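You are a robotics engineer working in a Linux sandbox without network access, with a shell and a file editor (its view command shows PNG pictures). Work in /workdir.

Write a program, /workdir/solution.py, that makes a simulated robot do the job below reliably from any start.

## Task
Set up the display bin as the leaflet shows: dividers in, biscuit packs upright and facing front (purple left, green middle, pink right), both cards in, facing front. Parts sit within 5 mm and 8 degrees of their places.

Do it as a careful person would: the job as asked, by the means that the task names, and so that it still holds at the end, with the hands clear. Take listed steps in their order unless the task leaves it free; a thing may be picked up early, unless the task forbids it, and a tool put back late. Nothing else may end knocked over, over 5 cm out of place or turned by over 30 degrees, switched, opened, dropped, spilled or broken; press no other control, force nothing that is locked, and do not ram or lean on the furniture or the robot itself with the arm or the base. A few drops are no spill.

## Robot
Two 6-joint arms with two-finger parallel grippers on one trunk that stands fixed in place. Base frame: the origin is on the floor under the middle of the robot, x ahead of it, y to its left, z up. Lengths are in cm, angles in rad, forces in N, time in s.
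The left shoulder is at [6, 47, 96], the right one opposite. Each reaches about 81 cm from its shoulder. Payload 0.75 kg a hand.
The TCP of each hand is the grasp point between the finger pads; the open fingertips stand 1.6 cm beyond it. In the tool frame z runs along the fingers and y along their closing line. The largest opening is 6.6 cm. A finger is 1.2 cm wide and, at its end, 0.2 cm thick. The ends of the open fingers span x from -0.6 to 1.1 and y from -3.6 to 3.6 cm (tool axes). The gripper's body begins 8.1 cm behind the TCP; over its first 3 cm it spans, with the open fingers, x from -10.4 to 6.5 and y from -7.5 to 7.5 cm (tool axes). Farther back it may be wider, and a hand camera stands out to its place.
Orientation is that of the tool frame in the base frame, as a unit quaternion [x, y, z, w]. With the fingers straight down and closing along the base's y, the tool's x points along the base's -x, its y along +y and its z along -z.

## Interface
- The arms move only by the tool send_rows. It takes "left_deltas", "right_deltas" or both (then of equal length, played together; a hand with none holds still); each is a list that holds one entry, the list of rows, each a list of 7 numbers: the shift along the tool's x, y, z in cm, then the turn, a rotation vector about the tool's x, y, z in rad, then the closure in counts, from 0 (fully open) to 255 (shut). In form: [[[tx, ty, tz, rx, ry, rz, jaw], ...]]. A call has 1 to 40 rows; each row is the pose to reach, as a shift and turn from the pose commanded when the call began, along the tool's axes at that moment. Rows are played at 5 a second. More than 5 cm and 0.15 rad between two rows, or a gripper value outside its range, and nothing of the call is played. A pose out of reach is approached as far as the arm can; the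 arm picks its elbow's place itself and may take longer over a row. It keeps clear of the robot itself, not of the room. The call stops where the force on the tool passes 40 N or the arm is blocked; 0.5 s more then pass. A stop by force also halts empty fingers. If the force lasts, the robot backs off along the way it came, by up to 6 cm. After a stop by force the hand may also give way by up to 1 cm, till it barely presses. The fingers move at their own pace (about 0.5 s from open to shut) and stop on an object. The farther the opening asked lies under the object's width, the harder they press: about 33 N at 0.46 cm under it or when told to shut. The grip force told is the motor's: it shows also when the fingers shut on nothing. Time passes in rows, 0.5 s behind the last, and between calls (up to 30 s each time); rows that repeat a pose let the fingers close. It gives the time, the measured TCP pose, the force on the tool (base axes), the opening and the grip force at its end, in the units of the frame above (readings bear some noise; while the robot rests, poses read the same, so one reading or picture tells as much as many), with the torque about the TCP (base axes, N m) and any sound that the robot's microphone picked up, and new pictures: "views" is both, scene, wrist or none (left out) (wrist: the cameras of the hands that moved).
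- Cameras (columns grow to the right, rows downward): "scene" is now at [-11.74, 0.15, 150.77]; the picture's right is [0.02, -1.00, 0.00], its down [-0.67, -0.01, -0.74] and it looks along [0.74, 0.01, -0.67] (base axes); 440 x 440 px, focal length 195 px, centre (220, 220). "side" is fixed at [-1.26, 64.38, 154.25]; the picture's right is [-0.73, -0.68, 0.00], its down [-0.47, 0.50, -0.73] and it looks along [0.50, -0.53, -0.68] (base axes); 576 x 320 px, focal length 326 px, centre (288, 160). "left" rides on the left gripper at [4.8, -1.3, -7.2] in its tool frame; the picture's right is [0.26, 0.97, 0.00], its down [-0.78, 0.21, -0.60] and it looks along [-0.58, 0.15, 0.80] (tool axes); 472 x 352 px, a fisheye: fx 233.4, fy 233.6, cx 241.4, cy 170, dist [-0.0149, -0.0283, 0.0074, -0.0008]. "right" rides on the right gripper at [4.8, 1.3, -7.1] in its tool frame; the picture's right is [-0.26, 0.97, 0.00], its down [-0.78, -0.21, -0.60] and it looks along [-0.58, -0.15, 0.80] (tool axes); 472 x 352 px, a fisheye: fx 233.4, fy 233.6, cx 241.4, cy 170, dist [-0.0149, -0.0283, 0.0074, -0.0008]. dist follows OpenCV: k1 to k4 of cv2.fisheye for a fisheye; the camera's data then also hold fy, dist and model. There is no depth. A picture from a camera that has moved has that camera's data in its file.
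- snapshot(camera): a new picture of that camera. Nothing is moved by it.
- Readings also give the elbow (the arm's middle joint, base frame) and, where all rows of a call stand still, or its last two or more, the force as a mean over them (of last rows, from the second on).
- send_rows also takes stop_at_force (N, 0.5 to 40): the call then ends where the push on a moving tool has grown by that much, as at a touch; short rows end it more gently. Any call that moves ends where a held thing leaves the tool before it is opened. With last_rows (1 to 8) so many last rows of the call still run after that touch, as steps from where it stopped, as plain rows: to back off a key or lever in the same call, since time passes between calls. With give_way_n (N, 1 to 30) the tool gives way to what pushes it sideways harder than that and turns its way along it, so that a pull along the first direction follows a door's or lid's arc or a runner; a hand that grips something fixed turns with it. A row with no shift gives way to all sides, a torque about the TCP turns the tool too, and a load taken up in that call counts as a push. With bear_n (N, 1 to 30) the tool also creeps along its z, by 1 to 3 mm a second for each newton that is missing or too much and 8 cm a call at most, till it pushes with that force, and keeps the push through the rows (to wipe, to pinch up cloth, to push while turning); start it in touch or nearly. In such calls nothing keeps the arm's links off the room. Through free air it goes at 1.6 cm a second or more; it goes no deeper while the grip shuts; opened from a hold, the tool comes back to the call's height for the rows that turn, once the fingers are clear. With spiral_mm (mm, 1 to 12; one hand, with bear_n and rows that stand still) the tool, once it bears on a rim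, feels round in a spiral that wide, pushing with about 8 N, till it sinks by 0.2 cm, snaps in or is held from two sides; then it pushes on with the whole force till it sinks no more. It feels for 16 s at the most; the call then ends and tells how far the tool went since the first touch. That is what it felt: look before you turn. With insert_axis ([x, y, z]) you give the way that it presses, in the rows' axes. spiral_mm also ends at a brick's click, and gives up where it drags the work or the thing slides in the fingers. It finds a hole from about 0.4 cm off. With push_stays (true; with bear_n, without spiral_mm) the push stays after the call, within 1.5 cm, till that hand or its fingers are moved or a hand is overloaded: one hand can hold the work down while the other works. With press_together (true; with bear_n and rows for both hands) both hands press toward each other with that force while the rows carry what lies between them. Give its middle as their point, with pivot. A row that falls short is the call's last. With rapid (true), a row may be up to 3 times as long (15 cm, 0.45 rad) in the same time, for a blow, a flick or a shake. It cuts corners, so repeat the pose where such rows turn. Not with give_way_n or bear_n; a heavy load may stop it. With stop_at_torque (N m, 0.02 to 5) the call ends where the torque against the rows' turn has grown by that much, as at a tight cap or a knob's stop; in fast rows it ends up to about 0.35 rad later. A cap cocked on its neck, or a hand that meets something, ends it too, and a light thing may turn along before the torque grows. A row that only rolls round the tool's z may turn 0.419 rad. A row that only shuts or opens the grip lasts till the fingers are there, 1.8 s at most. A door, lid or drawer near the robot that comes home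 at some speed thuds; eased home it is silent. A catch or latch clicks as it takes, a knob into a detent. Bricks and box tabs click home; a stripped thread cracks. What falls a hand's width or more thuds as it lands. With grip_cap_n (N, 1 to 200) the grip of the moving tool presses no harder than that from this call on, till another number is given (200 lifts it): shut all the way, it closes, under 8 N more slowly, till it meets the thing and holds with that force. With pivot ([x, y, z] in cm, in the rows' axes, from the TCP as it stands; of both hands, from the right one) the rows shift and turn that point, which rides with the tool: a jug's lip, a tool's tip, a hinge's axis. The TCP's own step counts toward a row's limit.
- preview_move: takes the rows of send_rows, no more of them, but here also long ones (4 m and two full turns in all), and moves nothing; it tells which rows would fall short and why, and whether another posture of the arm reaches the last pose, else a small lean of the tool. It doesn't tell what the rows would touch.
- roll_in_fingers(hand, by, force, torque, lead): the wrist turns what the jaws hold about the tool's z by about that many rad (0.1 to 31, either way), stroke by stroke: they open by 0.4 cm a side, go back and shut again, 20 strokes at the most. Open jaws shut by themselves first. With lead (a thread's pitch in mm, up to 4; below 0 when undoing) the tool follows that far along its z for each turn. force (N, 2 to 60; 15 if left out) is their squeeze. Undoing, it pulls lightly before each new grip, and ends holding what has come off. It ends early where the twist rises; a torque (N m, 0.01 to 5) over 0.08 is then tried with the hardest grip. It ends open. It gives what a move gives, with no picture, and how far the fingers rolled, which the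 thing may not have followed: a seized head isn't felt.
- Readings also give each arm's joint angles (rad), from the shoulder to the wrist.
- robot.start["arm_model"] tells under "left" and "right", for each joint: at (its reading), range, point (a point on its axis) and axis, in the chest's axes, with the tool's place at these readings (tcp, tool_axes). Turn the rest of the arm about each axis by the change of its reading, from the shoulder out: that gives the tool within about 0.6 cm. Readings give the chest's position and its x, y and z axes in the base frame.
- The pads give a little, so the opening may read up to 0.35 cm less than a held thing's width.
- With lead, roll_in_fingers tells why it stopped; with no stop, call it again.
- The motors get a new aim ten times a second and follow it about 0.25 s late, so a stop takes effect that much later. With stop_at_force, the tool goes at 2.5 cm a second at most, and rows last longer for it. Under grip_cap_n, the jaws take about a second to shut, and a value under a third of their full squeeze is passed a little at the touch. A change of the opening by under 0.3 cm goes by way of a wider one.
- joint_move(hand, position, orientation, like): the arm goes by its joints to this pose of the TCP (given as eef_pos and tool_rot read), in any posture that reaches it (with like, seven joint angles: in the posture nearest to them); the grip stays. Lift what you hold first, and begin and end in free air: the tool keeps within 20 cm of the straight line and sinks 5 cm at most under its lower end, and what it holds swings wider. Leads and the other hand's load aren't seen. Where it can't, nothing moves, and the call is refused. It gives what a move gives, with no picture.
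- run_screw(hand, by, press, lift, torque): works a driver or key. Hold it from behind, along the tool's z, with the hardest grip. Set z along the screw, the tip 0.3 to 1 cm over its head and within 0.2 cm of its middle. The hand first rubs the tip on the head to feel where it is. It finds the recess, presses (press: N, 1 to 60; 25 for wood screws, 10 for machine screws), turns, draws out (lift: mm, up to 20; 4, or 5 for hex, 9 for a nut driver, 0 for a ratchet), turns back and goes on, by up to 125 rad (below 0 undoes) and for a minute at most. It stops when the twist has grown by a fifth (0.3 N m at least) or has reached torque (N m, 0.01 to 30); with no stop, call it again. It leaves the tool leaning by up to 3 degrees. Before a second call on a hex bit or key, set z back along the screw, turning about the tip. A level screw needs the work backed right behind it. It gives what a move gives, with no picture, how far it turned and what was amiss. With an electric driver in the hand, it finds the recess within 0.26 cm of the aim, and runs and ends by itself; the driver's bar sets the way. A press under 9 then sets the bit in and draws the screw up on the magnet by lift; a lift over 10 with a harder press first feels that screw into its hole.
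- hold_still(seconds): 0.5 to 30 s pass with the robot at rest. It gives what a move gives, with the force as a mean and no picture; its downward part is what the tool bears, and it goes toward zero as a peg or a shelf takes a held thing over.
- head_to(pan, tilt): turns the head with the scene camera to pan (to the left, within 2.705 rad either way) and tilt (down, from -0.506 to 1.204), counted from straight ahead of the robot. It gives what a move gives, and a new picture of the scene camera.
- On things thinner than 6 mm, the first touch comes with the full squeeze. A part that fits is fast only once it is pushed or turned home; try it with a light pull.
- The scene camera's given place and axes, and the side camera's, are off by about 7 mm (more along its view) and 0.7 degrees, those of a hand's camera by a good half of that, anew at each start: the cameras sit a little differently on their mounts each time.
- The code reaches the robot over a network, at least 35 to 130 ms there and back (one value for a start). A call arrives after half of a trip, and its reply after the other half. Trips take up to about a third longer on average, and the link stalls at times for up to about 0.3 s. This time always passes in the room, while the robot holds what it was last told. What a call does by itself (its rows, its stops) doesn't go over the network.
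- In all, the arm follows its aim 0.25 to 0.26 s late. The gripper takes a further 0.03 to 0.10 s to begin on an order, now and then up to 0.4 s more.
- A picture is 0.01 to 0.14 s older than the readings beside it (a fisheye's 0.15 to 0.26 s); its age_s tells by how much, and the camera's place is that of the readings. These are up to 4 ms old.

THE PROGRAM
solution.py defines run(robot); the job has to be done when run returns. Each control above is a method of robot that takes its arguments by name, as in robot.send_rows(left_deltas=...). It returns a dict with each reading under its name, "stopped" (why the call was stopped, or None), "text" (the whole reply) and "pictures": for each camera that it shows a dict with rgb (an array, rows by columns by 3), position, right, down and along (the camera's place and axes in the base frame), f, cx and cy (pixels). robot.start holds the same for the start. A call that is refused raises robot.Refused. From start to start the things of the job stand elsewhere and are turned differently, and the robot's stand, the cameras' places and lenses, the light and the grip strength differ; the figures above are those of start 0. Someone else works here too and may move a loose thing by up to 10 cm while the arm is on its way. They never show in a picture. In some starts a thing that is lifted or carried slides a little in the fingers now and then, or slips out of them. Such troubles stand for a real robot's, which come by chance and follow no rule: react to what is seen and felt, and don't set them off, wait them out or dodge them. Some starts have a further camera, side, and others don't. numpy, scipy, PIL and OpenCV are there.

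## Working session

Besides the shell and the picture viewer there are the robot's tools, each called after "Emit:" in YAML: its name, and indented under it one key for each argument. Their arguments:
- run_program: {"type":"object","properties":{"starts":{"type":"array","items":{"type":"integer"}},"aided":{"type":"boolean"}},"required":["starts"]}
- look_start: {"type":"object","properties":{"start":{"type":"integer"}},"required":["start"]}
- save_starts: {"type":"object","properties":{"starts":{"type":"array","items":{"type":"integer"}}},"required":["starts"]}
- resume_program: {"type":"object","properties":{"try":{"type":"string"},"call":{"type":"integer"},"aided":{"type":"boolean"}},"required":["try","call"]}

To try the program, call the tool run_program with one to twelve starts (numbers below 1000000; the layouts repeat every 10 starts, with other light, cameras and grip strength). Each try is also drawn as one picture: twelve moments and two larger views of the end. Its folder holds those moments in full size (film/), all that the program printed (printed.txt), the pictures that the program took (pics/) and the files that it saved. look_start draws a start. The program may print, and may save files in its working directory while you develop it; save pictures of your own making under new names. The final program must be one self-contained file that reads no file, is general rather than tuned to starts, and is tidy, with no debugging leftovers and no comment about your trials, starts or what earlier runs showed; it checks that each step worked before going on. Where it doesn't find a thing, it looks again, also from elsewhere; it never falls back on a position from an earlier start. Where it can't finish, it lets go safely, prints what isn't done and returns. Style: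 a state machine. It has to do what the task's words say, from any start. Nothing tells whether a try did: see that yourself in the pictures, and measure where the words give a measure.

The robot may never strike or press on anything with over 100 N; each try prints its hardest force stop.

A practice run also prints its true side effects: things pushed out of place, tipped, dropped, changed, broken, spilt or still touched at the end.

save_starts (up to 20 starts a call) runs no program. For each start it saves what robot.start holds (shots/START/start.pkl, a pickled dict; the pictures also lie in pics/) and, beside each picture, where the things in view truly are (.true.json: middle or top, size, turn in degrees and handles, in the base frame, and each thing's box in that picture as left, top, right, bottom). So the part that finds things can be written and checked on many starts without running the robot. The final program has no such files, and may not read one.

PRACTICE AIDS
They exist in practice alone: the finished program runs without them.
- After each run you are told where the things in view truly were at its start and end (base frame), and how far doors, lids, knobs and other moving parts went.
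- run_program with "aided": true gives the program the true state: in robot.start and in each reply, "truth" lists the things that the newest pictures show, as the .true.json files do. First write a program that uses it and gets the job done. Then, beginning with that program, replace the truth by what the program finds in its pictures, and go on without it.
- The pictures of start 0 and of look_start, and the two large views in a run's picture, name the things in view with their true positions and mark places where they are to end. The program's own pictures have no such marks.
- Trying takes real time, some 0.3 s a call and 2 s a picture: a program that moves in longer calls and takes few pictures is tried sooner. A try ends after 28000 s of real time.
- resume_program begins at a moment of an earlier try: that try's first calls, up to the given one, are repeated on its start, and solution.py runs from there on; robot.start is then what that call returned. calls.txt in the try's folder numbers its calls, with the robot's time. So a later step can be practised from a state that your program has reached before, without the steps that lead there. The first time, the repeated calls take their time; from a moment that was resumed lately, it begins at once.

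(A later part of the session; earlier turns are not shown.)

```bash
cd /workdir; cat src/g_work.py
```

```text
# ---------------------------------------------------------------- grips and pushes

TIP = np.array([0.3, 0, 1.62])
FINE_FINGERS, SHUT_HAND = fingers(0.0, finger_skin(0.1)), np.r_[HAND_SKIN, fingers(0.0)]
PACK_SQUEEZE, PLATE_SQUEEZE, EDGE_SQUEEZE = 8.0, 25.0, 6.0
# By how much the fingers open wider than a part that they are about to pinch.
PLAY = 1.7
# The lean, in degrees, that a plate is given in its groove to bring the hand nearer, and how far its top then comes.
TIPPED, TIPPING = -4, 1.1
# How a part that is pinched by its faces may have slid in the fingers.
IN_PLANE = spread([0.8, 0.8, 0.12], [0.7, 0.7, 8])
# The same for a part that is held by its top and bottom edges, which may also droop.
BY_EDGES = spread([0.8, 0.3, 0.8], [3, 14, 5])
# How far, in cm and degrees, the loose bin may slide while a part goes into it.
NUDGED = (0.15, 0.3)
# Poses in which a part may pass from one hand to the other, the usual one first.
MEETINGS = [shift(27.5, 0, 90) @ turn("y", 30) @ UPRIGHT] + [
    shift(x, 0, z) @ turn("z", yaw) @ turn("y", pitch) @ turn("x", roll) @ UPRIGHT for x, z in ((27.5, 90), (31, 97))
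    for yaw, pitch, roll in grid(range(-180, 180, 30), range(-90, 91, 15), range(-180, 180, 30))]
# Where the middle of the bin is within reach of both arms, and how near it may come to free the table behind it.
WORKING_X, NEAREST_X = 42.7, 33.0


def side_grip(sign, tilt, offset, depth=0.75, askew=0):
    """The tool in the frame of a lying part that it grips by the top and bottom edges, at its left or right end."""
    depth = (depth - 0.45 * abs(np.sin(np.radians(tilt)))) / np.cos(np.radians(tilt))
    return (turn("z", 90 - 90 * sign) @ shift(-offset) @ turn("z", askew) @ turn("y", 180 - tilt)
            @ shift(-TIP[0], 0, depth - TIP[2]))


def top_grip(sign, tilt, along, height):
    """The tool in the frame of an upright part that it pinches from above, leaning to the part's left or right."""
    c, s = np.cos(np.radians(tilt)), np.sin(np.radians(tilt))
    x, z = np.array([-sign * c, -s, 0]), np.array([sign * s, -c, 0])
    return frame(np.stack([x, np.cross(z, x), z], 1), [-sign * along, height, 0]) @ shift(*-TIP)


def passing_grips(arm):
    """Grips on a lying pack that leave its top edge free for the other hand."""
    return [side_grip(arm.sign, tilt, 2.0) for tilt in (20, 12, 28)]


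SQUARE_GRIPS = [side_grip(sign, tilt, offset) for tilt, offset in ((10, 0.5), (0, 0), (20, 1.5), (30, 2), (40, 2.3), (48, 2.9))
                for sign in (1, -1)]
SHIFTING_GRIPS = SQUARE_GRIPS + [side_grip(sign, 48, 2.9, askew=askew) for askew in (5, -5, 10, -10) for sign in (1, -1)]
# Only the stiff dividers are taken by their edges; a card would buckle.
EDGE_GRIPS = [side_grip(sign, tilt, offset, 0.3) for offset in (0, 2, 4.5, 7) for tilt in (5, 20, 35, 45) for sign in (1, -1)]


def setting_grips(kind, arm):
    """Pinches at a part's top edge with which to set it into the bin, best first."""
    length, height, _ = BOXES[kind][1]
    if kind in FLAVOURS:
        return [top_grip(sign, tilt, along, 1.0) for sign in (arm.sign, -arm.sign) for tilt in (33, 24, 12) for along in (0.3, 1.0)]
    return [top_grip(sign, tilt, along, height - 1.8) for along in (0, 0.2 * length, 0.4 * length)
            for tilt in (15, 22, 29, 35) for sign in (1, -1)]


def stray_grips(plate):
    """All ways to take a fallen plate, in the frame that it lies in; better ones first."""
    length, height, _ = plate.half
    sides = ((0, height, length), (180, height, length), (90, length, height), (-90, length, height))
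    deep, shallow = ([turn("z", edge) @ top_grip(sign, tilt, along * span, extent - depth)
                      for along, tilt in grid((0, 0.5, -0.5), (15, 35, -15, 0, 25, 45))
                      for edge, extent, span in sides for sign in (1, -1)] for depth in (1.9, 1.2))
    return deep + ([] if plate.kind in CARDS else EDGE_GRIPS) + shallow


def holding_grips(kind):
    """Pinches at a part's ends and bottom edge, by which to hold it while the other hand takes a new grip."""
    length, height, _ = BOXES[kind][1]
    return [turn("z", edge) @ top_grip(sign, tilt, 0, extent - 2.1) for tilt in (0, 25, -25)
            for edge, extent in ((90, length), (-90, length), (180, height)) for sign in (1, -1)]


def hands_apart(kind, held, taken):
    """Whether one hand has room to pinch a part that the other holds, both grips given in the part's frame."""
    _, height, thickness = BOXES[kind][1]
    holder, taker = finger_bodies(2 * (thickness if abs(held[2, 1]) > 0.7 else height) + 0.8), inv(held) @ taken
    tips, body = carry(taker, np.r_[fingers(2 * thickness), fingers(2 * thickness + PLAY)]), carry(taker, HAND_SKIN)
    return holder.clearance(tips) > 0.15 and min(holder.clearance(body), HAND_BODY.clearance(np.r_[tips, body])) > 0.8


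def opening_for(grip):
    """How wide the fingers open to take a lying pack or a fallen plate."""
    return WIDEST if abs(grip[2, 1]) < 0.7 else 0.3 + PLAY


def leeway(arm, pose, opening, clutter):
    """How many cm there are to spare, in reach and in room, when the hand comes down to a pose."""
    reach = min(arm.reserve(pose), arm.reserve(raised(pose, 7)))
    if reach < -3:
        return reach
    return min(reach, clutter.clearance(carry(pose, HAND_SKIN)) - 0.5, 2 * clutter.clearance(carry(pose, fingers(opening))) + 0.4)


def handiest(arm, pose, grips, clutter):
    """The most that any of the grips on a lying part leaves to spare, and that grip; earlier ones are preferred."""
    spare = [min(leeway(arm, pose @ grip, opening_for(grip), clutter), 1.0) - i * min(0.02, 0.4 / len(grips))
             for i, grip in enumerate(grips)]
    return max(spare), grips[np.argmax(spare)]


def box_faces(half, top, corner):
    """The upright faces of a box: the middle of the top edge, the way inward and the half length to push on."""
    return [(np.array([-x * half[0], -y * half[1], top]), np.array([x, y, 0]), abs(y * half[0] + x * half[1]) - corner)
            for x, y in ((1, 0), (-1, 0), (0, 1), (0, -1))]


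def pusher(arm, point, inward, depth, swing, clutter):
    """The pose at which the shut fingers reach below a point on a top edge and touch there, or None.

    They point away from the shoulder, or so many degrees aside, and stand as upright as reach and room allow.
    """
    x, y, _ = point - arm.shoulder
    best, most = None, 0
    for tilt in range(12, 56, 4 if swing else 2):
        lean = turn("z", np.degrees(np.arctan2(y, x)) + swing) @ turn("y", 180 - tilt)
        tips = carry(lean, FINE_FINGERS)
        top = tips[:, 2].min() + min(depth, 1.7 * np.tan(np.radians(78 - tilt)))
        low = tips[tips[:, 2] < top]
        lead = low[low @ inward > (low @ inward).max() - 0.05].mean(0)
        pose = shift(*(point - [lead[0], lead[1], top])) @ lean
        if arm.reserve(pose) > most and clutter.clearance(carry(pose, SHUT_HAND)) > -0.2:
            best, most = pose, arm.reserve(pose)
        if most > 1.3:
            break
    return best


def strokes(pose, faces, radius):
    """The pushes on a thing's faces, each as the point pushed, the way inward and the poses that the thing passes.

    The thing turns by the push's lever over the square of the radius at which it rests on the table.
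    """
    level = flat(*pose[:3, 3], heading(pose))
    for (middle, inward, half), part, angle in itertools.product(faces, np.linspace(-1, 1, 7), (-20, 0, 20)):
        point, way = middle + part * half * np.cross([0, 0, 1], inward), carry(turn("z", angle), inward)
        lever = np.cross(point, way)[2]
        cm = 0.7 * radius / np.hypot(radius, lever)
        half_turn = turn("z", np.degrees(lever / radius ** 2) * cm / 2)
        move = level @ half_turn @ shift(*way * cm) @ half_turn @ inv(level)
        poses = list(itertools.accumulate([move] * 10, lambda at, step: step @ at, initial=pose))
        for count in (1, 2, 4, 5, 6, 8, 10):
            yield point, inward, poses[:count + 1]


def plan_push(arm, pose, faces, radius, depth, cost, clutter, body=Solids()):
    """The hand's path for the push that lowers the cost of a thing's pose most, and the poses of the thing.

    The fingers keep clear of the clutter, and of the body, which moves with the thing.
    """
    options = [(cost(poses[-1]) + 0.03 * len(poses), *touch, poses) for *touch, poses in strokes(pose, faces, radius)]
    now = cost(pose)
    options = sorted((option for option in options if option[0] < now - 0.1), key=lambda option: option[0])
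    for swing, (_, point, inward, poses) in itertools.product((0, 70, -70, 120, -120, 180), options):
        path = []
        for at in [pose @ shift(*-0.5 * inward), *poses]:
            reach = depth if path else min(depth, 1.0)
            path.append(pusher(arm, carry(at, point), at[:3, :3] @ inward, reach, swing, clutter + body.at(at)))
            if path[-1] is None:
                break
        else:
            return path, poses
    return None, None


# ---------------------------------------------------------------- the hands' work


class Work:
    """What the hands do. Every step is checked, and raises Trouble where it did not work."""

    def __init__(self, room):
        self.room = room
        # By how many cm the part in work is aimed to the front of its place.
        self.trim = 0.0

    def hold(self, arm, thing):
        thing.grasp, arm.held = inv(arm.pose) @ thing.pose, thing

    def fits(self, arm, width):
        return abs(arm.width - width) < (0.5 if width > 1 else 0.2)

    def close(self, arm, width, force):
        arm.grip(0, force)
        if not self.fits(arm, width):
            raise Trouble(f"the {arm.side} fingers shut to {arm.width:.2f} cm, not to {width:.2f}")

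    def check_hold(self, arm):
        if not self.fits(arm, arm.held.width):
            raise Trouble(f"the {arm.side} hand has lost its hold, the fingers stand at {arm.width:.2f} cm")

    def get_clear(self, arm):
        """Lets go of anything that is not meant to be held, and draws the hand back into free air."""
        room, other = self.room, arm.partner
        arm.note(room.robot.hold_still(seconds=0.5))
        if arm.held and not self.fits(arm, arm.held.width):
            room.lead, arm.held = arm.held.pose, None
        if not arm.held and arm.opening < arm.width - 0.1:
            arm.grip(min(arm.width + 0.8, WIDEST))
        if room.obstacles(arm).clearance(arm.skin(arm.q)) < 1.0:
            arm.goal = arm.q
            ways = [arm.over(arm.pose, 8), arm.pose @ shift(z=-5)]
            near_other = (other.body() + solids_of([other.held])).clearance(arm.skin(arm.q)) < 2.0
            if not arm.held and (near_other or arm.pose[2, 2] > -0.4):
                ways.reverse()
            arm.line(next((way for way in ways if arm.joints_for(way, 0.04) is not None), arm.pose), 1.0)
        if other.held:
            room.park(arm)

    def lower(self, arm, pose, step=0.8):
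        arm.line(pose, step)
        for _ in range(3):
            if arm.pose[2, 3] > pose[2, 3] + 0.3:
                arm.settle(pose, 0.3, tries=1)
        if arm.pose[2, 3] > pose[2, 3] + 0.5:
            raise Trouble(f"the {arm.side} hand met something on its way down")

    def measure_grasp(self, arm, views, sigma):
        """Finds how the held thing lies in the hand."""
        room, thing = self.room, arm.held
        self.check_hold(arm)
        reaches = (14, 9, 6, 5)
        fit = room.refit(thing, views, sigma, reaches)
        if fit.score < 0.75:
            pivot = shift(*carry(inv(thing.grasp), TIP)[:2])
            swings = pivot @ slides(1.6, 0.4, 60) @ inv(pivot)
            starts = seek(thing.shape, views, thing.pose, swings, 0.25, room.screens(views[0].arm, [thing]))
            fit = max(fit, room.refit(thing, views, sigma, reaches[1:], starts), key=lambda each: each.hits * (1.3 if each is fit else 1))
        print("  grasp %.2f/%d" % (fit.score, fit.count), (to_six(inv(thing.pose) @ fit.pose) * [10, 10, 10, 57, 57, 57]).round(1), arm.width)
        if fit.score < 0.55 or fit.hits < 12:
            room.shunned.append(views[0].eye)
            raise Trouble(f"the {thing.kind} part does not show in the {arm.side} hand")
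        thing.pose = fit.pose
        room.read_card(thing, views[0])
        self.hold(arm, thing)
        if apart(fit.pose, thing.pose)[1] > 90:
            raise Trouble(f"the {thing.kind} card is the other way round")

    def face_of(self, pose, watcher):
        """The side from which a watcher sees the face, or the back, of a part at this pose."""
        return pose[:3, 2] * np.sign(pose[:3, 2] @ [-1, watcher.sign, 0.5]) + [-0.3, 0.3 * watcher.sign, 0.9]

    def inspect(self, arm):
        """Measures the grasp with the hand's own camera where that faces the part, and else with the other hand's."""
        room, thing, watcher = self.room, arm.held, arm.partner
        self.check_hold(arm)
        if thing.by_edges:
            self.measure_grasp(arm, [room.look(arm)], BY_EDGES)
        else:
            view = room.look_at(watcher, thing.pose[:3, 3], self.face_of(thing.pose, watcher), 24, [(thing, IN_PLANE)])
            self.measure_grasp(arm, [view], IN_PLANE)

    # ------------------------------------------------------------ from hand to hand

    def passes(self, giver, grips):
        """Those of the grips with which the other hand can take the held part, each with a pose to do it in."""
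        taker, kind, held = giver.partner, giver.held.kind, inv(giver.held.grasp)
        fixed = self.room.clutter() + self.room.top

        def reserve(arm, pose):
            return min(arm.reserve(pose), arm.reserve(pose @ shift(z=-6)), 8)

        def clear(arm, q, other, at):
            return (fixed + FOREARM_BODY.at(other.links(at)[1])).clearance(arm.skin(q)) > 1.5

        for grip in filter(lambda grip: hands_apart(kind, held, grip), grips):
            for poses in (MEETINGS[:1], MEETINGS[1:]):
                poses = [pose for pose in poses if reserve(giver, pose @ held) > 2 and reserve(taker, pose @ grip) > 2]
                for pose in sorted(poses, key=lambda pose: -min(reserve(giver, pose @ held), reserve(taker, pose @ grip)))[:20]:
                    mine, theirs = giver.joints_for(pose @ held), [taker.joints_for(pose @ grip @ shift(z=cm)) for cm in (0, -6)]
                    if all(q is not None and mine is not None and clear(giver, mine, taker, q) and clear(taker, q, giver, mine)
                           for q in theirs):
                        yield grip, pose
                        break

    def hand_over(self, giver, grip, meeting):
        """Brings the held part round the bin to the meeting, where the other hand takes it with the given grip."""
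        room, thing, taker = self.room, giver.held, giver.partner
        aside = shift(y=np.clip(thing.pose[1, 3], -22, 22)) @ meeting @ inv(thing.grasp)
        if thing.pose[0, 3] > meeting[0, 3] + 5 and giver.reserve(aside) > 1:
            room.go(giver, aside)
        room.go(giver, meeting @ inv(thing.grasp))
< truncated lines 285-359 >
..., arm):
        """Stands a pinched part on the freest spot of the table and opens the fingers."""
        room, thing, clutter = self.room, arm.held, self.room.clutter()
        down = turn("y", 180)
        height = room.table + 0.1 - carry(down @ thing.grasp, thing.skin)[:, 2].min()
        spots = [shift(x, y * arm.sign, height) @ down for x, y in grid(range(28, 52, 3), range(20, 50, 3))]
        spot = max(spots, key=lambda spot: min(arm.reserve(spot), clutter.clearance(carry(spot @ thing.grasp, thing.skin))))
        room.go(arm, raised(spot, 5))
        arm.line(spot, 0.8)
        arm.grip(WIDEST)
        room.lead, arm.held = thing.pose, None
        arm.line(raised(spot, 8))

    def push(self, arm, path):
        """Comes down beside a thing with shut fingers, pushes it along the path and rises again."""
        arm.opening = 0.0
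        self.room.go(arm, arm.over(path[0], 5))
        arm.line(raised(path[0], 2))
        self.lower(arm, path[0], 0.6)
        arm.lines([*path[1:], path[-1], path[-1], raised(path[-2], 0.4), arm.over(path[-2], 5)], 0.8)

    def nudge(self, arm, part, cost):
        """Gives a lying part the push that lowers its cost most, and finds it again. Returns whether there was such a push."""
        room, clutter = self.room, self.room.clutter([part]) + self.room.top
        if part.kind in FLAVOURS:
            faces, radius, depth, body = box_faces(PACK, 0.1, 1.0), 2.2, 0.65, Solids.box(-CORE, CORE)
        else:
            faces, radius, depth, body = box_faces(part.half, 0.15, 1.0), 0.8 * np.hypot(*part.half[:2]), 0.45, Solids()
        path, poses = plan_push(arm, part.lying, faces, radius, depth, cost, clutter, body)
        if not path:
            return False
        room.calibration.release(part)
        self.push(arm, path)
        print("push from", part.pose[:2, 3], "%.0f" % heading(part.pose), "expect", poses[-1][:2, 3], "%.0f" % heading(poses[-1]))
        part.pose, part.credit = poses[-1] @ part.flip, 1
        if part.kind in FLAVOURS:
            room.look_down_at(arm, part)
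        else:
            room.strays.remove(part)
            room.lead = part.pose
            room.find_stray(part.kind, part.pose)
        return True

    # ------------------------------------------------------------ plates

    def pick_plate(self, arm, index, grip):
        """Comes down over a plate however it leans in its groove, tips it toward the robot, and draws it out."""
        room = self.room
        plate = room.stock[index]
        tipped = room.rack.pose @ groove(index, (inv(room.rack.pose) @ plate.pose)[1, 3], TIPPED)
        goal = tipped @ grip
        over = shift(*(carry(plate.pose @ grip, TIP) - carry(goal, TIP))[:2]) @ goal
        crowded = any(abs(other - index) == 1 for other in room.stock)
        arm.opening = 2 * plate.half[2] + (PLAY if crowded else 2 * PLAY)
        room.go(arm, arm.over(over, 7))
        arm.line(raised(over, 2.6))
        arm.settle(raised(over, 2.6), 0.2, tries=3)
        self.lower(arm, over)
        arm.opening = 2 * plate.half[2] + 0.6
        arm.line(goal, 0.3)
        self.close(arm, 0.25, PLATE_SQUEEZE)
        del room.stock[index]
        plate.pose = arm.pose @ inv(grip)
        self.hold(arm, plate)
        arm.line(raised(goal, 2.2), 0.5)
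        arm.line(arm.over(goal, 9))
        self.check_hold(arm)

    def straddle(self, arm, goal, spare):
        """Sets one finger down beside a lying plate and edges the plate over, so that the other finger clears it too."""
        tip = shift(*TIP + [0, WIDEST / 2, 0])
        rolled = tip @ turn("x", 6) @ inv(tip)
        start, end = goal @ shift(y=0.7 - spare), goal @ shift(y=-0.4 - spare)
        arm.line(start @ shift(z=-2.4) @ rolled)
        self.lower(arm, start @ rolled, 0.5)
        arm.lines([end @ rolled, end @ rolled, end, end, goal @ shift(y=-0.4)], 0.25)

    def pick_stray(self, arm, plate, grip):
        """Takes a fallen plate, by its faces or by its edges."""
        room, goal = self.room, plate.lying @ grip
        arm.opening = opening_for(grip)
        room.go(arm, arm.over(goal @ shift(z=-4), 1))
        room.strays.remove(plate)
        room.lead = plate.pose
        if arm.opening == WIDEST:
            self.straddle(arm, goal, WIDEST / 2 - plate.half[1])
            self.close(arm, 2 * plate.half[1] - 0.05, EDGE_SQUEEZE)
        else:
            arm.line(goal @ shift(z=-2.4))
            arm.settle(goal @ shift(z=-2.4), 0.2, tries=3)
            arm.line(goal, 0.6)
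            self.close(arm, 0.25, PLATE_SQUEEZE)
        plate.pose = arm.pose @ inv(grip) @ plate.flip
        self.hold(arm, plate)
        arm.lines([raised(goal, 2), arm.over(goal, 10)], 0.8)
        self.check_hold(arm)

    # ------------------------------------------------------------ the bin

    def seat(self, place):
        """The pose to aim a part at."""
        return self.room.bin.pose @ place.seat @ shift(z=self.trim)

    def goal(self, arm, place, cm):
        """The pose of the hand at which what it holds is this far over its place."""
        return raised(self.seat(place) @ inv(arm.held.grasp), cm)

    def aim_anew(self, place, pose):
        """After a card has gone down before or behind its holder, aims a little the other way."""
        ahead = (inv(self.seat(place)) @ pose)[2, 3]
        if place.kind in CARDS and abs(ahead) > 0.15:
            self.trim = np.clip(self.trim - 0.2 * np.sign(ahead), -0.5, 0.5)

    def watch(self, arm, place):
        """Measures the bin and the held thing with the other hand's camera; for a plate, with both."""
        room = self.room
        views = [room.look(each) for each in [arm.partner] + [arm] * (arm.held.kind in PLATES)]
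        if not sum(room.bin in room.observe(view) for view in views):
            pose = room.sight_display(views[0], 0)
            if pose is None or apart(pose, room.bin.pose)[0] > 0.7:
                room.bin_in_doubt = True
                room.shunned.append(views[0].eye)
                raise Trouble("the bin is not where it was")
        self.measure_grasp(arm, views[:1], IN_PLANE)
        self.check_grip(arm, place)

    def check_grip(self, arm, place):
        if not place.admits(inv(arm.held.grasp)) or arm.reserve(self.goal(arm, place, 0)) < -1.0:
            raise Trouble(f"the {place.name} has slid too far in the fingers")

    def line_up(self, arm, place, cm):
        """Brings the lower edge of the held thing to rest exactly over its place."""
        length, height, _ = BOXES[place.kind][1]
        corners = np.array([[-length, -height, 0], [length, -height, 0]])
        for _ in range(5):
            arm.line(self.goal(arm, place, cm), 0.8)
            arm.settle(self.goal(arm, place, cm), 0.1, carry(arm.held.grasp, corners))
            self.watch(arm, place)
            off = carry(inv(raised(self.seat(place), cm)) @ arm.held.pose, corners) - corners
            print("  off", off.ravel() * 10)
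            if (np.abs(off) < ([0.18, 0.45, 0.15] if place.kind in PLATES else 0.35)).all():
                return
        raise Trouble(f"the {place.name} does not come to rest over its place")

    def ease_in(self, arm, place):
        """Dips one corner of a part in, brings it up to the side of its place, and lets the other corner follow.

        A divider that leans into a pack's way is eased aside by that. The ticket's corner is also led back against
        the bin's front wall, which stands higher than the lip of its holder.
        """
        column, gate = round(place.seat[1, 3] / (2 * SLOT)), place.gates[-1]
        side = column or -arm.sign
        if place.kind in CARDS:
            degrees, start, off, on, depth, back = 7, -0.7, 0.3, 0.4, 1.4, 0.45
        else:
            degrees, start, off, on, depth, back = 13, 0.4, 0.5, 0.1 if column else 0.35, 2.1, 0.0
        corner = shift(*arm.held.half * [-side, -1, 0])
        dip = corner @ turn("z", -degrees * side) @ inv(corner)
        away, close = shift(-off * side, gate + start), shift(on * side, gate + start)
        stops = [away, away @ dip @ shift(z=-back), close @ dip @ shift(z=-back / 3), close @ shift(0, -depth, -back / 3)]
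        arm.lines([self.seat(place) @ stop @ inv(arm.held.grasp) for stop in stops for _ in range(2)], 0.4)
        self.room.calibration.loosen(self.room.bin, *NUDGED)
        before = arm.held.grasp
        self.watch(arm, place)
        if apart(before, arm.held.grasp)[1] > 7:
            raise Trouble(f"the {place.name} has caught on a rim")

    def insert(self, arm, place):
        """Sets the held thing into its place, while the other hand's camera watches."""
        room, thing, watcher = self.room, arm.held, arm.partner
        seat = room.bin.pose @ place.seat
        if thing.kind in CARDS and thing.pose[0, 3] > room.bin.pose[0, 3] + 15:
            room.go(arm, shift(room.bin.pose[0, 3] + 5 - thing.pose[0, 3]) @ arm.pose)
        if thing.kind in PLATES:
            room.go(arm, arm.over(self.goal(arm, place, place.approach), 5))
            self.inspect(arm)
            self.check_grip(arm, place)
        room.go(arm, self.goal(arm, place, place.approach))
        arm.line(self.goal(arm, place, place.gates[0]))
        self.check_hold(arm)
        subjects = [(thing, IN_PLANE), (Thing(thing.kind, seat), IN_PLANE / 3), (room.bin, spread(0.05, 0.2))]
        room.aim_at(watcher, raised(seat, place.gates[0] / 2)[:3, 3], self.face_of(seat, watcher), 22, subjects)
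        for gate in place.gates:
            self.line_up(arm, place, gate)
        if thing.kind in ("divider", "header"):
            self.lower(arm, self.goal(arm, place, place.gates[-1] - 1.6), 0.5)
        else:
            self.ease_in(arm, place)
        self.lower(arm, self.goal(arm, place, 0.25 if thing.kind in FLAVOURS else 0), 0.6)
        self.check_hold(arm)
        if thing.kind in CARDS and abs((inv(self.seat(place)) @ thing.pose)[2, 3]) > 0.65:
            self.aim_anew(place, thing.pose)
            raise Trouble(f"the {place.name} has gone down beside its holder")
        arm.grip(arm.width + 0.6)
        arm.held, room.placed[place], room.shunned = None, thing, []
        room.follow_bin()
        arm.lines([raised(arm.pose, 3), arm.over(arm.pose, 6)], 1.0)
        self.check_seat(arm, place)
        self.trim = 0.0

    def check_seat(self, arm, place):
        """Looks at the part that a hand has just set in, and takes it out again if it does not sit in its place."""
        room, thing = self.room, self.room.placed[place]
        view = room.look(arm.partner)
        room.calibration.loosen(room.bin, *NUDGED)
        room.observe(view)
        fit = room.refit(thing, [view], spread(0.3, 4), (8, 5, 4))
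        if fit.score < 0.5:
            starts = seek(thing.shape, [view], raised(thing.pose, 1.5), slides(2.0, 0.4, 30), 0.25, room.screens(view.arm, [thing]))
            fit = room.refit(thing, [view], spread(0.5, 6), (8, 5, 4), starts)
        cm, degrees = apart(thing.pose, fit.pose)
        print("placed", place.name, "%.2f/%d" % (fit.score, fit.count), (to_six(inv(thing.pose) @ fit.pose) * [10, 10, 10, 57, 57, 57]).round(1))
        if fit.score > 0.65 and (cm > 0.5 or degrees > 6):
            self.aim_anew(place, fit.pose)
            goal, width = fit.pose @ inv(thing.grasp), thing.width
            arm.line(raised(goal, 3))
            self.lower(arm, goal)
            self.close(arm, width, PACK_SQUEEZE if thing.kind in FLAVOURS else PLATE_SQUEEZE)
            thing.pose = fit.pose
            self.hold(arm, room.placed.pop(place))
            raise Trouble(f"the {place.name} did not sit in its place")

    def look_at_bin(self, arm, cm=2):
        """Finds the bin, up to so many cm from where it is thought; a large change is checked by a second look."""
        room = self.room
        for side in ((-0.6, 0.4, 1), (-0.2, 0.8, 1), (-1, 0.6, 0.8), (-0.6, 0, 1)):
            for view in room.views_of(arm, carry(room.bin.pose, [-3, 3 * arm.sign, 2]), [side], 20 + cm):
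                before = room.bin.pose
                pose = room.sight_display(view, cm) if room.placed else None
                if pose is not None:
                    room.move_bin(pose)
                if room.bin in room.observe(view) or pose is not None:
                    if apart(before, room.bin.pose)[0] < 1.5:
                        room.bin_in_doubt = False
                        return
                    cm = 2
                else:
                    cm = 10
                    room.calibration.release(room.bin)
        room.bin_in_doubt = True
        raise Trouble("the bin does not show")

    def pull_bin(self, goal):
        """Draws the bin along by one of its ribs, before there are packs in it."""
        room = self.room
        arm = room.nearer(room.bin.pose)
        rib = 1.5 * PITCH * np.sign(goal[0, 3] - room.bin.pose[0, 3])
        grip = shift(rib) @ UPRIGHT @ top_grip(arm.sign, 18 if room.placed else 30, 0, 1.6)
        arm.opening = 2 * RIB + 1.1
        room.go(arm, raised(room.bin.pose @ grip, 7))
        if room.bin not in room.observe(room.look(arm)):
            room.bin_in_doubt = True
            raise Trouble("the bin is not where it was")
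        arm.line(raised(room.bin.pose @ grip, 2.5))
        self.lower(arm, room.bin.pose @ grip)
        self.close(arm, 1.1, 20)
        arm.haul(goal @ grip)
        room.move_bin(shift(*(arm.pose - room.bin.pose @ grip)[:2, 3]) @ room.bin.pose)
        arm.line(arm.pose)
        arm.grip(2 * RIB + 1.1)
        arm.line(raised(arm.pose, 7))
        self.look_at_bin(arm)

    def push_bin(self, home):
        """Pushes the bin back with the tips of the open fingers at the foot of its front."""
        room = self.room
        arm = room.nearer(home)
        watcher = arm.partner
        touch = shift(-10.6, 0, 0.8) @ turn("y", 180 - 24) @ shift(0.15, 0, -TIP[2])
        self.look_at_bin(watcher)
        arm.opening = WIDEST
        room.go(arm, raised(room.bin.pose @ shift(-0.8) @ touch, 7))
        self.lower(arm, room.bin.pose @ shift(-0.7) @ touch)
        arm.line(room.bin.pose @ touch, 0.4)
        for short in (2.0, 0.6, 0.0, 0.0):
            if (inv(room.bin.pose) @ home)[0, 3] > short + 0.15:
                move = home @ shift(-short) @ inv(room.bin.pose)
                arm.haul(move @ arm.pose)
                room.move_bin(move @ room.bin.pose)
                self.look_at_bin(watcher)
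        arm.line(shift(-2) @ arm.pose)
        arm.line(raised(arm.pose, 7))

    def look_at_rack(self):
        room = self.room
        arm = room.nearer(room.rack.pose)
        for toward, distance, cm in (((-1, -0.2, 0.9), 24, 5), ((-0.7, 0.3, 1), 32, 12), ((-0.7, -0.3, 1), 32, 12)):
            view = room.look_at(arm, carry(room.rack.pose, [0, 0, 3]), toward, distance)
            room.observe(view)
            if room.sight_rack([view], cm):
                return
        raise Trouble("the rack does not show")
```

```bash
cd /workdir; sed -n 278,362p src/g_work.py; grep -n "class Place" -A48 src/d_shapes.py
```

```text
    def hand_over(self, giver, grip, meeting):
        """Brings the held part round the bin to the meeting, where the other hand takes it with the given grip."""
        room, thing, taker = self.room, giver.held, giver.partner
        aside = shift(y=np.clip(thing.pose[1, 3], -22, 22)) @ meeting @ inv(thing.grasp)
        if thing.pose[0, 3] > meeting[0, 3] + 5 and giver.reserve(aside) > 1:
            room.go(giver, aside)
        room.go(giver, meeting @ inv(thing.grasp))
        self.inspect(giver)
        if not hands_apart(thing.kind, inv(thing.grasp), grip):
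            raise Trouble(f"the {thing.kind} part has slid in the fingers")
        goal, faced = thing.pose @ grip, thing.by_edges
        taker.opening = 2 * thing.half[2] + PLAY
        room.go(taker, goal @ shift(z=-6))
        taker.line(goal, 1.0)
        taker.settle(goal, 0.35, tries=2)
        self.close(taker, 2 * thing.half[2], PACK_SQUEEZE if thing.kind in FLAVOURS else PLATE_SQUEEZE)
        self.hold(taker, thing)
        giver.held = None
        giver.grip(min(giver.width + PLAY, WIDEST))
        giver.line(giver.pose @ shift(z=-5))
        if faced:
            self.measure_grasp(taker, [room.look(giver)], spread(0.5, 5))

    # ------------------------------------------------------------ packs

    def pick_pack(self, arm, pack, grip):
        room, planned = self.room, pack.lying
        arm.opening = WIDEST
        room.go(arm, raised(planned @ grip, 6))
        if pack not in room.observe(room.look(arm)):
            if pack not in room.look_down_at(arm, pack):
                room.forget(pack)
                raise Trouble("a pack is not where it was")
            room.go(arm, raised(planned @ grip, 6))
        goal, above = pack.lying @ grip, pack.lying @ shift(z=2.4) @ grip
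        cm, degrees = apart(planned, pack.lying)
        if cm > 1.5 or degrees > 25 or leeway(arm, goal, WIDEST, room.clutter([pack]) + room.top) < -0.6:
            raise Trouble("a pack has moved")
        room.calibration.release(pack)
        arm.line(above)
        arm.settle(above, 0.15)
        self.lower(arm, goal)
        self.close(arm, 2 * PACK[1], PACK_SQUEEZE)
        room.forget(pack)
        pivot = shift(*carry(grip, TIP)[:2])
        pack.pose = pack.lying @ pivot @ turn("z", -np.degrees(np.arctan(grip[0, 1] / grip[1, 1]))) @ inv(pivot) @ pack.flip
        self.hold(arm, pack)
        arm.line(raised(goal, 6))
        self.check_hold(arm)

    def free_spot(self, arm, picker, keep_clear):
        """A pose on the table for the pack that an arm holds, at which the picker can take it for a hand-over."""
        room, pack = self.room, arm.held
        clutter, options = room.clutter(), []
        flip = turn("x", 0 if pack.grasp[2, 2] < 0 else 180)
        grip = flip @ inv(pack.grasp)
        own = np.arange(2, 50, 2) if picker is arm else np.arange(-22, 23, 2)
        for x, y, degrees in grid(np.arange(25, 58, 2), own * arm.sign, np.arange(-180, 180, 30)):
            spot = flat(x, y, room.table + pack.rest, degrees)
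            if arm.reserve(spot @ grip) > 1.5 and picker.reserve(spot @ passing_grips(picker)[0]) > 1.5:
                rim = carry(spot, grid([-3.8, 0, 3.8], [-4, -2, 0, 2, 4], [0]))
                room_left = min(clutter.clearance(rim), keep_clear.clearance(rim) + 1.5)
                if room_left > 0.8:
                    options.append((0.03 * apart(spot, pack.pose)[0] - min(room_left, 2.5), spot))
        for _, spot in sorted(options, key=lambda option: option[0]):
            if min(leeway(arm, spot @ grip, WIDEST, clutter), handiest(picker, spot, passing_grips(picker), clutter)[0]) > 0.4:
                return spot @ flip
        return None

    def put_down(self, arm, spot):
        room, pack = self.room, arm.held
        room.go(arm, raised(spot @ inv(pack.grasp), 5))
        self.check_hold(arm)
        goal = spot @ inv(pack.grasp)
        arm.line(raised(goal, 0.15), 0.8)
        arm.grip(WIDEST)
        arm.held, pack.pose, pack.credit = None, spot, 1
        room.packs.append(pack)
        arm.line(raised(goal, 6))
        room.observe(room.look(arm))

    def let_go(self, arm):
        """Stands a pinched part on the freest spot of the table and opens the fingers."""
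        room, thing, clutter = self.room, arm.held, self.room.clutter()
        down = turn("y", 180)
206:class Place:
207-    """A place in the bin: what goes there, its pose in the bin's frame, and the gates on the way down.
208-
209-    A gate is a height over the seat at which the part is lined up before it enters something narrow.
210-    """
211-
212-    def __init__(self, kind, name, x, y, foot, rims, degrees=0):
213-        self.kind, self.name, self.gates = kind, name, [rim + 0.6 - foot for rim in rims]
214-        self.approach, self.ledge = max(self.gates[0] + 1.5, 9 - foot), RIDGE if kind in FLAVOURS else rims[-1]
215-        self.seat = flat(x, y, foot + BOXES[kind][1][1], degrees) @ UPRIGHT
216-
217-    def admits(self, grip):
218-        """Whether a hand that holds the part with this grip stays clear of the bin."""
219-        tips, body = carry(self.seat @ grip, fingers(2 * BOXES[self.kind][1][2])), carry(self.seat @ grip, HAND_SKIN)
220-        beside = (np.abs(tips[:, 1] - self.seat[1, 3]) > SLOT - 0.2) & (self.kind in FLAVOURS)
221-        return abs(grip[2, 1]) > 0.9 and body[:, 2].min() > WALL - 0.4 and (tips[:, 2] > np.where(beside, WALL, self.ledge - 0.3)).all()
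222-
223-
224-# In the leaflet's order; each column is filled from the back.
225-PLACES = [Place("divider", "left divider", 0, SLOT, SEAT, (WALL, RIDGE), -90),
226-          Place("divider", "right divider", 0, -SLOT, SEAT, (WALL, RIDGE), -90),
227-          *(Place(flavour, f"{flavour} pack {row + 1}", (row - 2) * PITCH, (1 - column) * 2 * SLOT, SEAT, (WALL,))
228-            for column, flavour in enumerate(FLAVOURS) for row in range(4, -1, -1)),
229-          Place("ticket", "price ticket", -9.83, 0, 0.6, (3.4,)),
230-          Place("header", "header card", 10.18, 0, 5.0, (7.3,))]
231-
232-
233-# ---------------------------------------------------------------- finding things on the table
234-
235-TABLE_LOW, TABLE_HIGH = np.array([14.0, -66.0]), np.array([92.0, 66.0])
236-# How far from level a part may lie that has come to rest on something else.
237-ASKEW = spread(2.0, 15)
238-
239-
240-def paper(kind, side, x, y):
241-    """How white the face or the back of a part is, from 0 to 1."""
242-    white = np.zeros(np.shape(x), np.float32)
243-    for left, right, bottom, top, value in PATCHES.get(("pack" if kind in FLAVOURS else kind, side), ()):
244-        white[(x > left) & (x < right) & (y > bottom) & (y < top)] = value
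245-    for cx, cy, radius in BISCUITS if kind in FLAVOURS and side > 0 else ():
246-        white[np.hypot(x - cx, y - cy) < radius] = 0.15
247-    return white
248-
249-
250-def likeness(view, kind, pose, screens=Solids()):
251-    """How well, from -1 to 1, the picture shows the print that a part at this pose turns to the camera."""
252-    side = 1 if carry(inv(pose), view.eye)[2] > 0 else -1
253-    length, height, thickness = (2.4, 2.1, None) if kind in FLAVOURS else np.subtract(PLATES[kind][0], [0.3, 0.3, 0])
254-    x, y = grid(np.linspace(-length, length, 33), np.linspace(-height, height, 29)).T
```

```bash
cd /workdir; grep -h "placed header\|placed price" runs/051_*/trace.txt; awk '/placed pink pack 1/,0' runs/051_start73/trace.txt | cut -c1-140 | head -90; ls runs/051_start73 runs/051_start73/film
```

```text
placed price ticket 0.95/66 [-0.2  0.8 -0.3 -0.5 -0.2  0.2]
placed header card 0.77/83 [-0.4  1.1  1.6  0.5 -0.9  0.5]
placed price ticket 0.95/66 [ 0.1  1.2 -0.4 -0.8  0.1  0.1]
placed header card 0.88/88 [-0.6  1.3  1.   0.4 -0.3  0.1]
placed price ticket 0.98/66 [-0.2  0.7 -0.3 -0.2 -0.2  0.2]
placed header card 0.72/83 [ 1.6  0.9  1.   0.4  0.7 -0.8]
placed price ticket 0.99/66 [-0.4  0.9 -0.6  0.1 -0.3 -0.1]
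placed header card 0.68/88 [-0.8  1.1  0.2  0.5 -0.4  0.1]
placed price ticket 0.97/56 [-0.6  0.8 -0.6 -0.2 -0.3 -0. ]
placed header card 0.72/89 [ 0.3  1.4  0.2 -0.8 -0.7  0. ]
placed price ticket 1.00/66 [-1.4  0.7 -0.4 -0.4 -0.2  0.4]
placed header card 0.74/84 [-0.2  1.7  0.8 -0.4 -0.6  0.3]
placed price ticket 1.00/66 [-1.1  1.  -0.4 -0.3 -0.2  0.3]
placed header card 0.71/88 [-0.5  0.9  0.6 -0.1 -0.6  0.5]
placed price ticket 1.00/66 [-0.3  0.8 -0.3  0.3 -0.3  0.2]
placed header card 0.72/88 [ 0.4  1.7  0.4 -0.8  0.5 -0.4]
placed price ticket 1.00/66 [-0.6  0.9 -0.4 -0.3 -0.4  0.3]
placed header card 0.73/88 [-1.1  1.1  1.6  1.7 -0.6  0.4]
placed price ticket 0.95/66 [-0.6  1.2 -0.7 -0.4 -0.3 -0. ]
placed header card 0.66/89 [ 0.3  1.4  0.4  0.2  0.6 -0.5]
placed price ticket 0.97/66 [ 0.1  1.2 -0.4 -0.5 -0.4  0.2]
placed header card 0.71/88 [-0.9  1.6  0.4  0.1 -0.8  0.3]
placed price ticket 0.98/66 [-1.2  1.1 -0.7 -0.2 -0.  -0.1]
placed header card 0.75/81 [-0.6  1.1  0.6  0.6 -0.4 -0. ]
placed pink pack 1 0.95/33 [ 0.2 -0.7 -0.6  0.2  0.2  0. ]
== 950 choose t=1751
== 950 take_plate t=1751
  rack 0.96/85 [-0.1 -0.1  0.6  0.   0.   0.3]
  plate 0 0.98/55 [-0.8  0.2  1.   5.6  0.1 -0. ]
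  plate 3 0.83/53 [-3.   0.2 -3.8 -5.9 -0.  -0. ]
== 961 choose t=1775
== 961 insert t=1775
  grasp 0.99/49 [-2.1  5.  -0.1  0.  -0.   0.2] 0.18
  display 0.81/123 [-0.2  1.2  0.2 -0.   0.   0.1]
  grasp 0.98/49 [ 0.1  0.4  0.   0.  -0.  -0.2] 0.18
  off [-0.01  0.92  0.14 -0.01  0.6  -0.23]
  display 0.81/83 [ 0.3 -0.2  0.1 -0.1 -0.  -0.1]
  grasp 0.98/48 [-0.1  0.7  0.   0.  -0.  -0.2] 0.18
price ticket, insert: the price ticket has slid too far in the fingers
== 984 recover t=1834
== 988 choose t=1848
== 988 hand_over t=1848
  grasp 0.95/44 [ 1.2 -2.8 -0.3 -0.  -0.   0. ] 0.18
== 1000 choose t=1877
== 1000 hand_over t=1877
  grasp 1.00/44 [-1.   0.9 -0.3  0.   0.   0.6] 0.18
== 1009 choose t=1895
== 1009 insert t=1895
  grasp 0.98/49 [ 1.   1.2  0.   0.  -0.  -0.7] 0.18
  display 0.80/116 [-0.2  1.   0.4 -0.1  0.   0.1]
  grasp 0.93/50 [ 0.2 -2.5  0.1 -0.  -0.  -0.7] 0.18
  off [-0.04 -1.45 -0.14 -0.05 -2.78 -0.27]
  display 0.85/86 [ 0.4  0.   0.2 -0.1  0.   0.2]
  grasp 1.00/50 [ 0.1  0.3  0.1  0.  -0.   0.3] 0.18
placed price ticket 1.00/66 [-0.6  0.9 -0.4 -0.3 -0.4  0.3]
== 1041 choose t=1971
== 1041 take_plate t=1971
  rack 0.97/80 [0.1 0.2 0.3 0.  0.  0.1]
  plate 3 0.75/63 [ 0.3 -0.1  2.9  6.2 -0.   0. ]
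== 1051 choose t=1987
== 1051 insert t=1987
  grasp 1.00/79 [-1.  -2.1  0.5 -0.  -0.1  0.4] 0.18
  display 0.68/171 [-1.3  1.3  0.9 -0.   0.1 -0.3]
  grasp 1.00/79 [-0.4 -0.3  0.6 -0.1 -0.1 -0.5] 0.18
  off [0.05 1.24 0.48 0.05 0.02 1.04]
placed header card 0.73/88 [-1.1  1.1  1.6  1.7 -0.6  0.4]
== 1077 choose t=2034
== 1077 return_bin t=2034
  display 0.72/245 [-0.2  1.4  0.7 -0.1  0.1 -0.2]
  display 0.60/154 [ 9.8  2.9  0.2 -0.  -0.1  2.8]
  display 0.75/141 [-15.3   2.4   0.2  -0.1  -0.    2.3]
  display 0.73/260 [ 0.2 -0.6 -0.5 -0.1  0.1 -0. ]
  display 0.68/214 [-10.4   3.3  -0.2   0.    0.2   2.2]
  display 0.64/248 [-4.   2.8 -0.9 -0.   0.1  2.5]
== 1115 choose t=2091
== 1115 return_rack t=2091
  rack 0.98/133 [ 0.1  0.   0.7  0.  -0.  -0. ]
== 1118 choose t=2101
== 1118 finish t=2101
  table 74.11 offsets [array([ 0.3, -0.3, -0.1, -2.6,  0.5,  1.7]), array([-0.9,  0.1,  0.2,  2. ,  2.6, -3.1])]
   bin [50.81 -0.07] 2.1
   rack [ 65.14 -35.87] -16.1
   0 packs: 
calls 1120 pictures 192 robot time 2110.5 real 2010 cpu 276
runs/051_start73:
calls.txt
film
film.png
log.pkl
pics
printed.txt
snaps
solution.py
trace.txt

runs/051_start73/film:
00_0s.png
01_45s.png
02_98s.png
03_198s.png
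04_316s.png
05_489s.png
06_719s.png
07_890s.png
08_1096s.png
09_1430s.png
10_1763s.png
11_2111s.png
```

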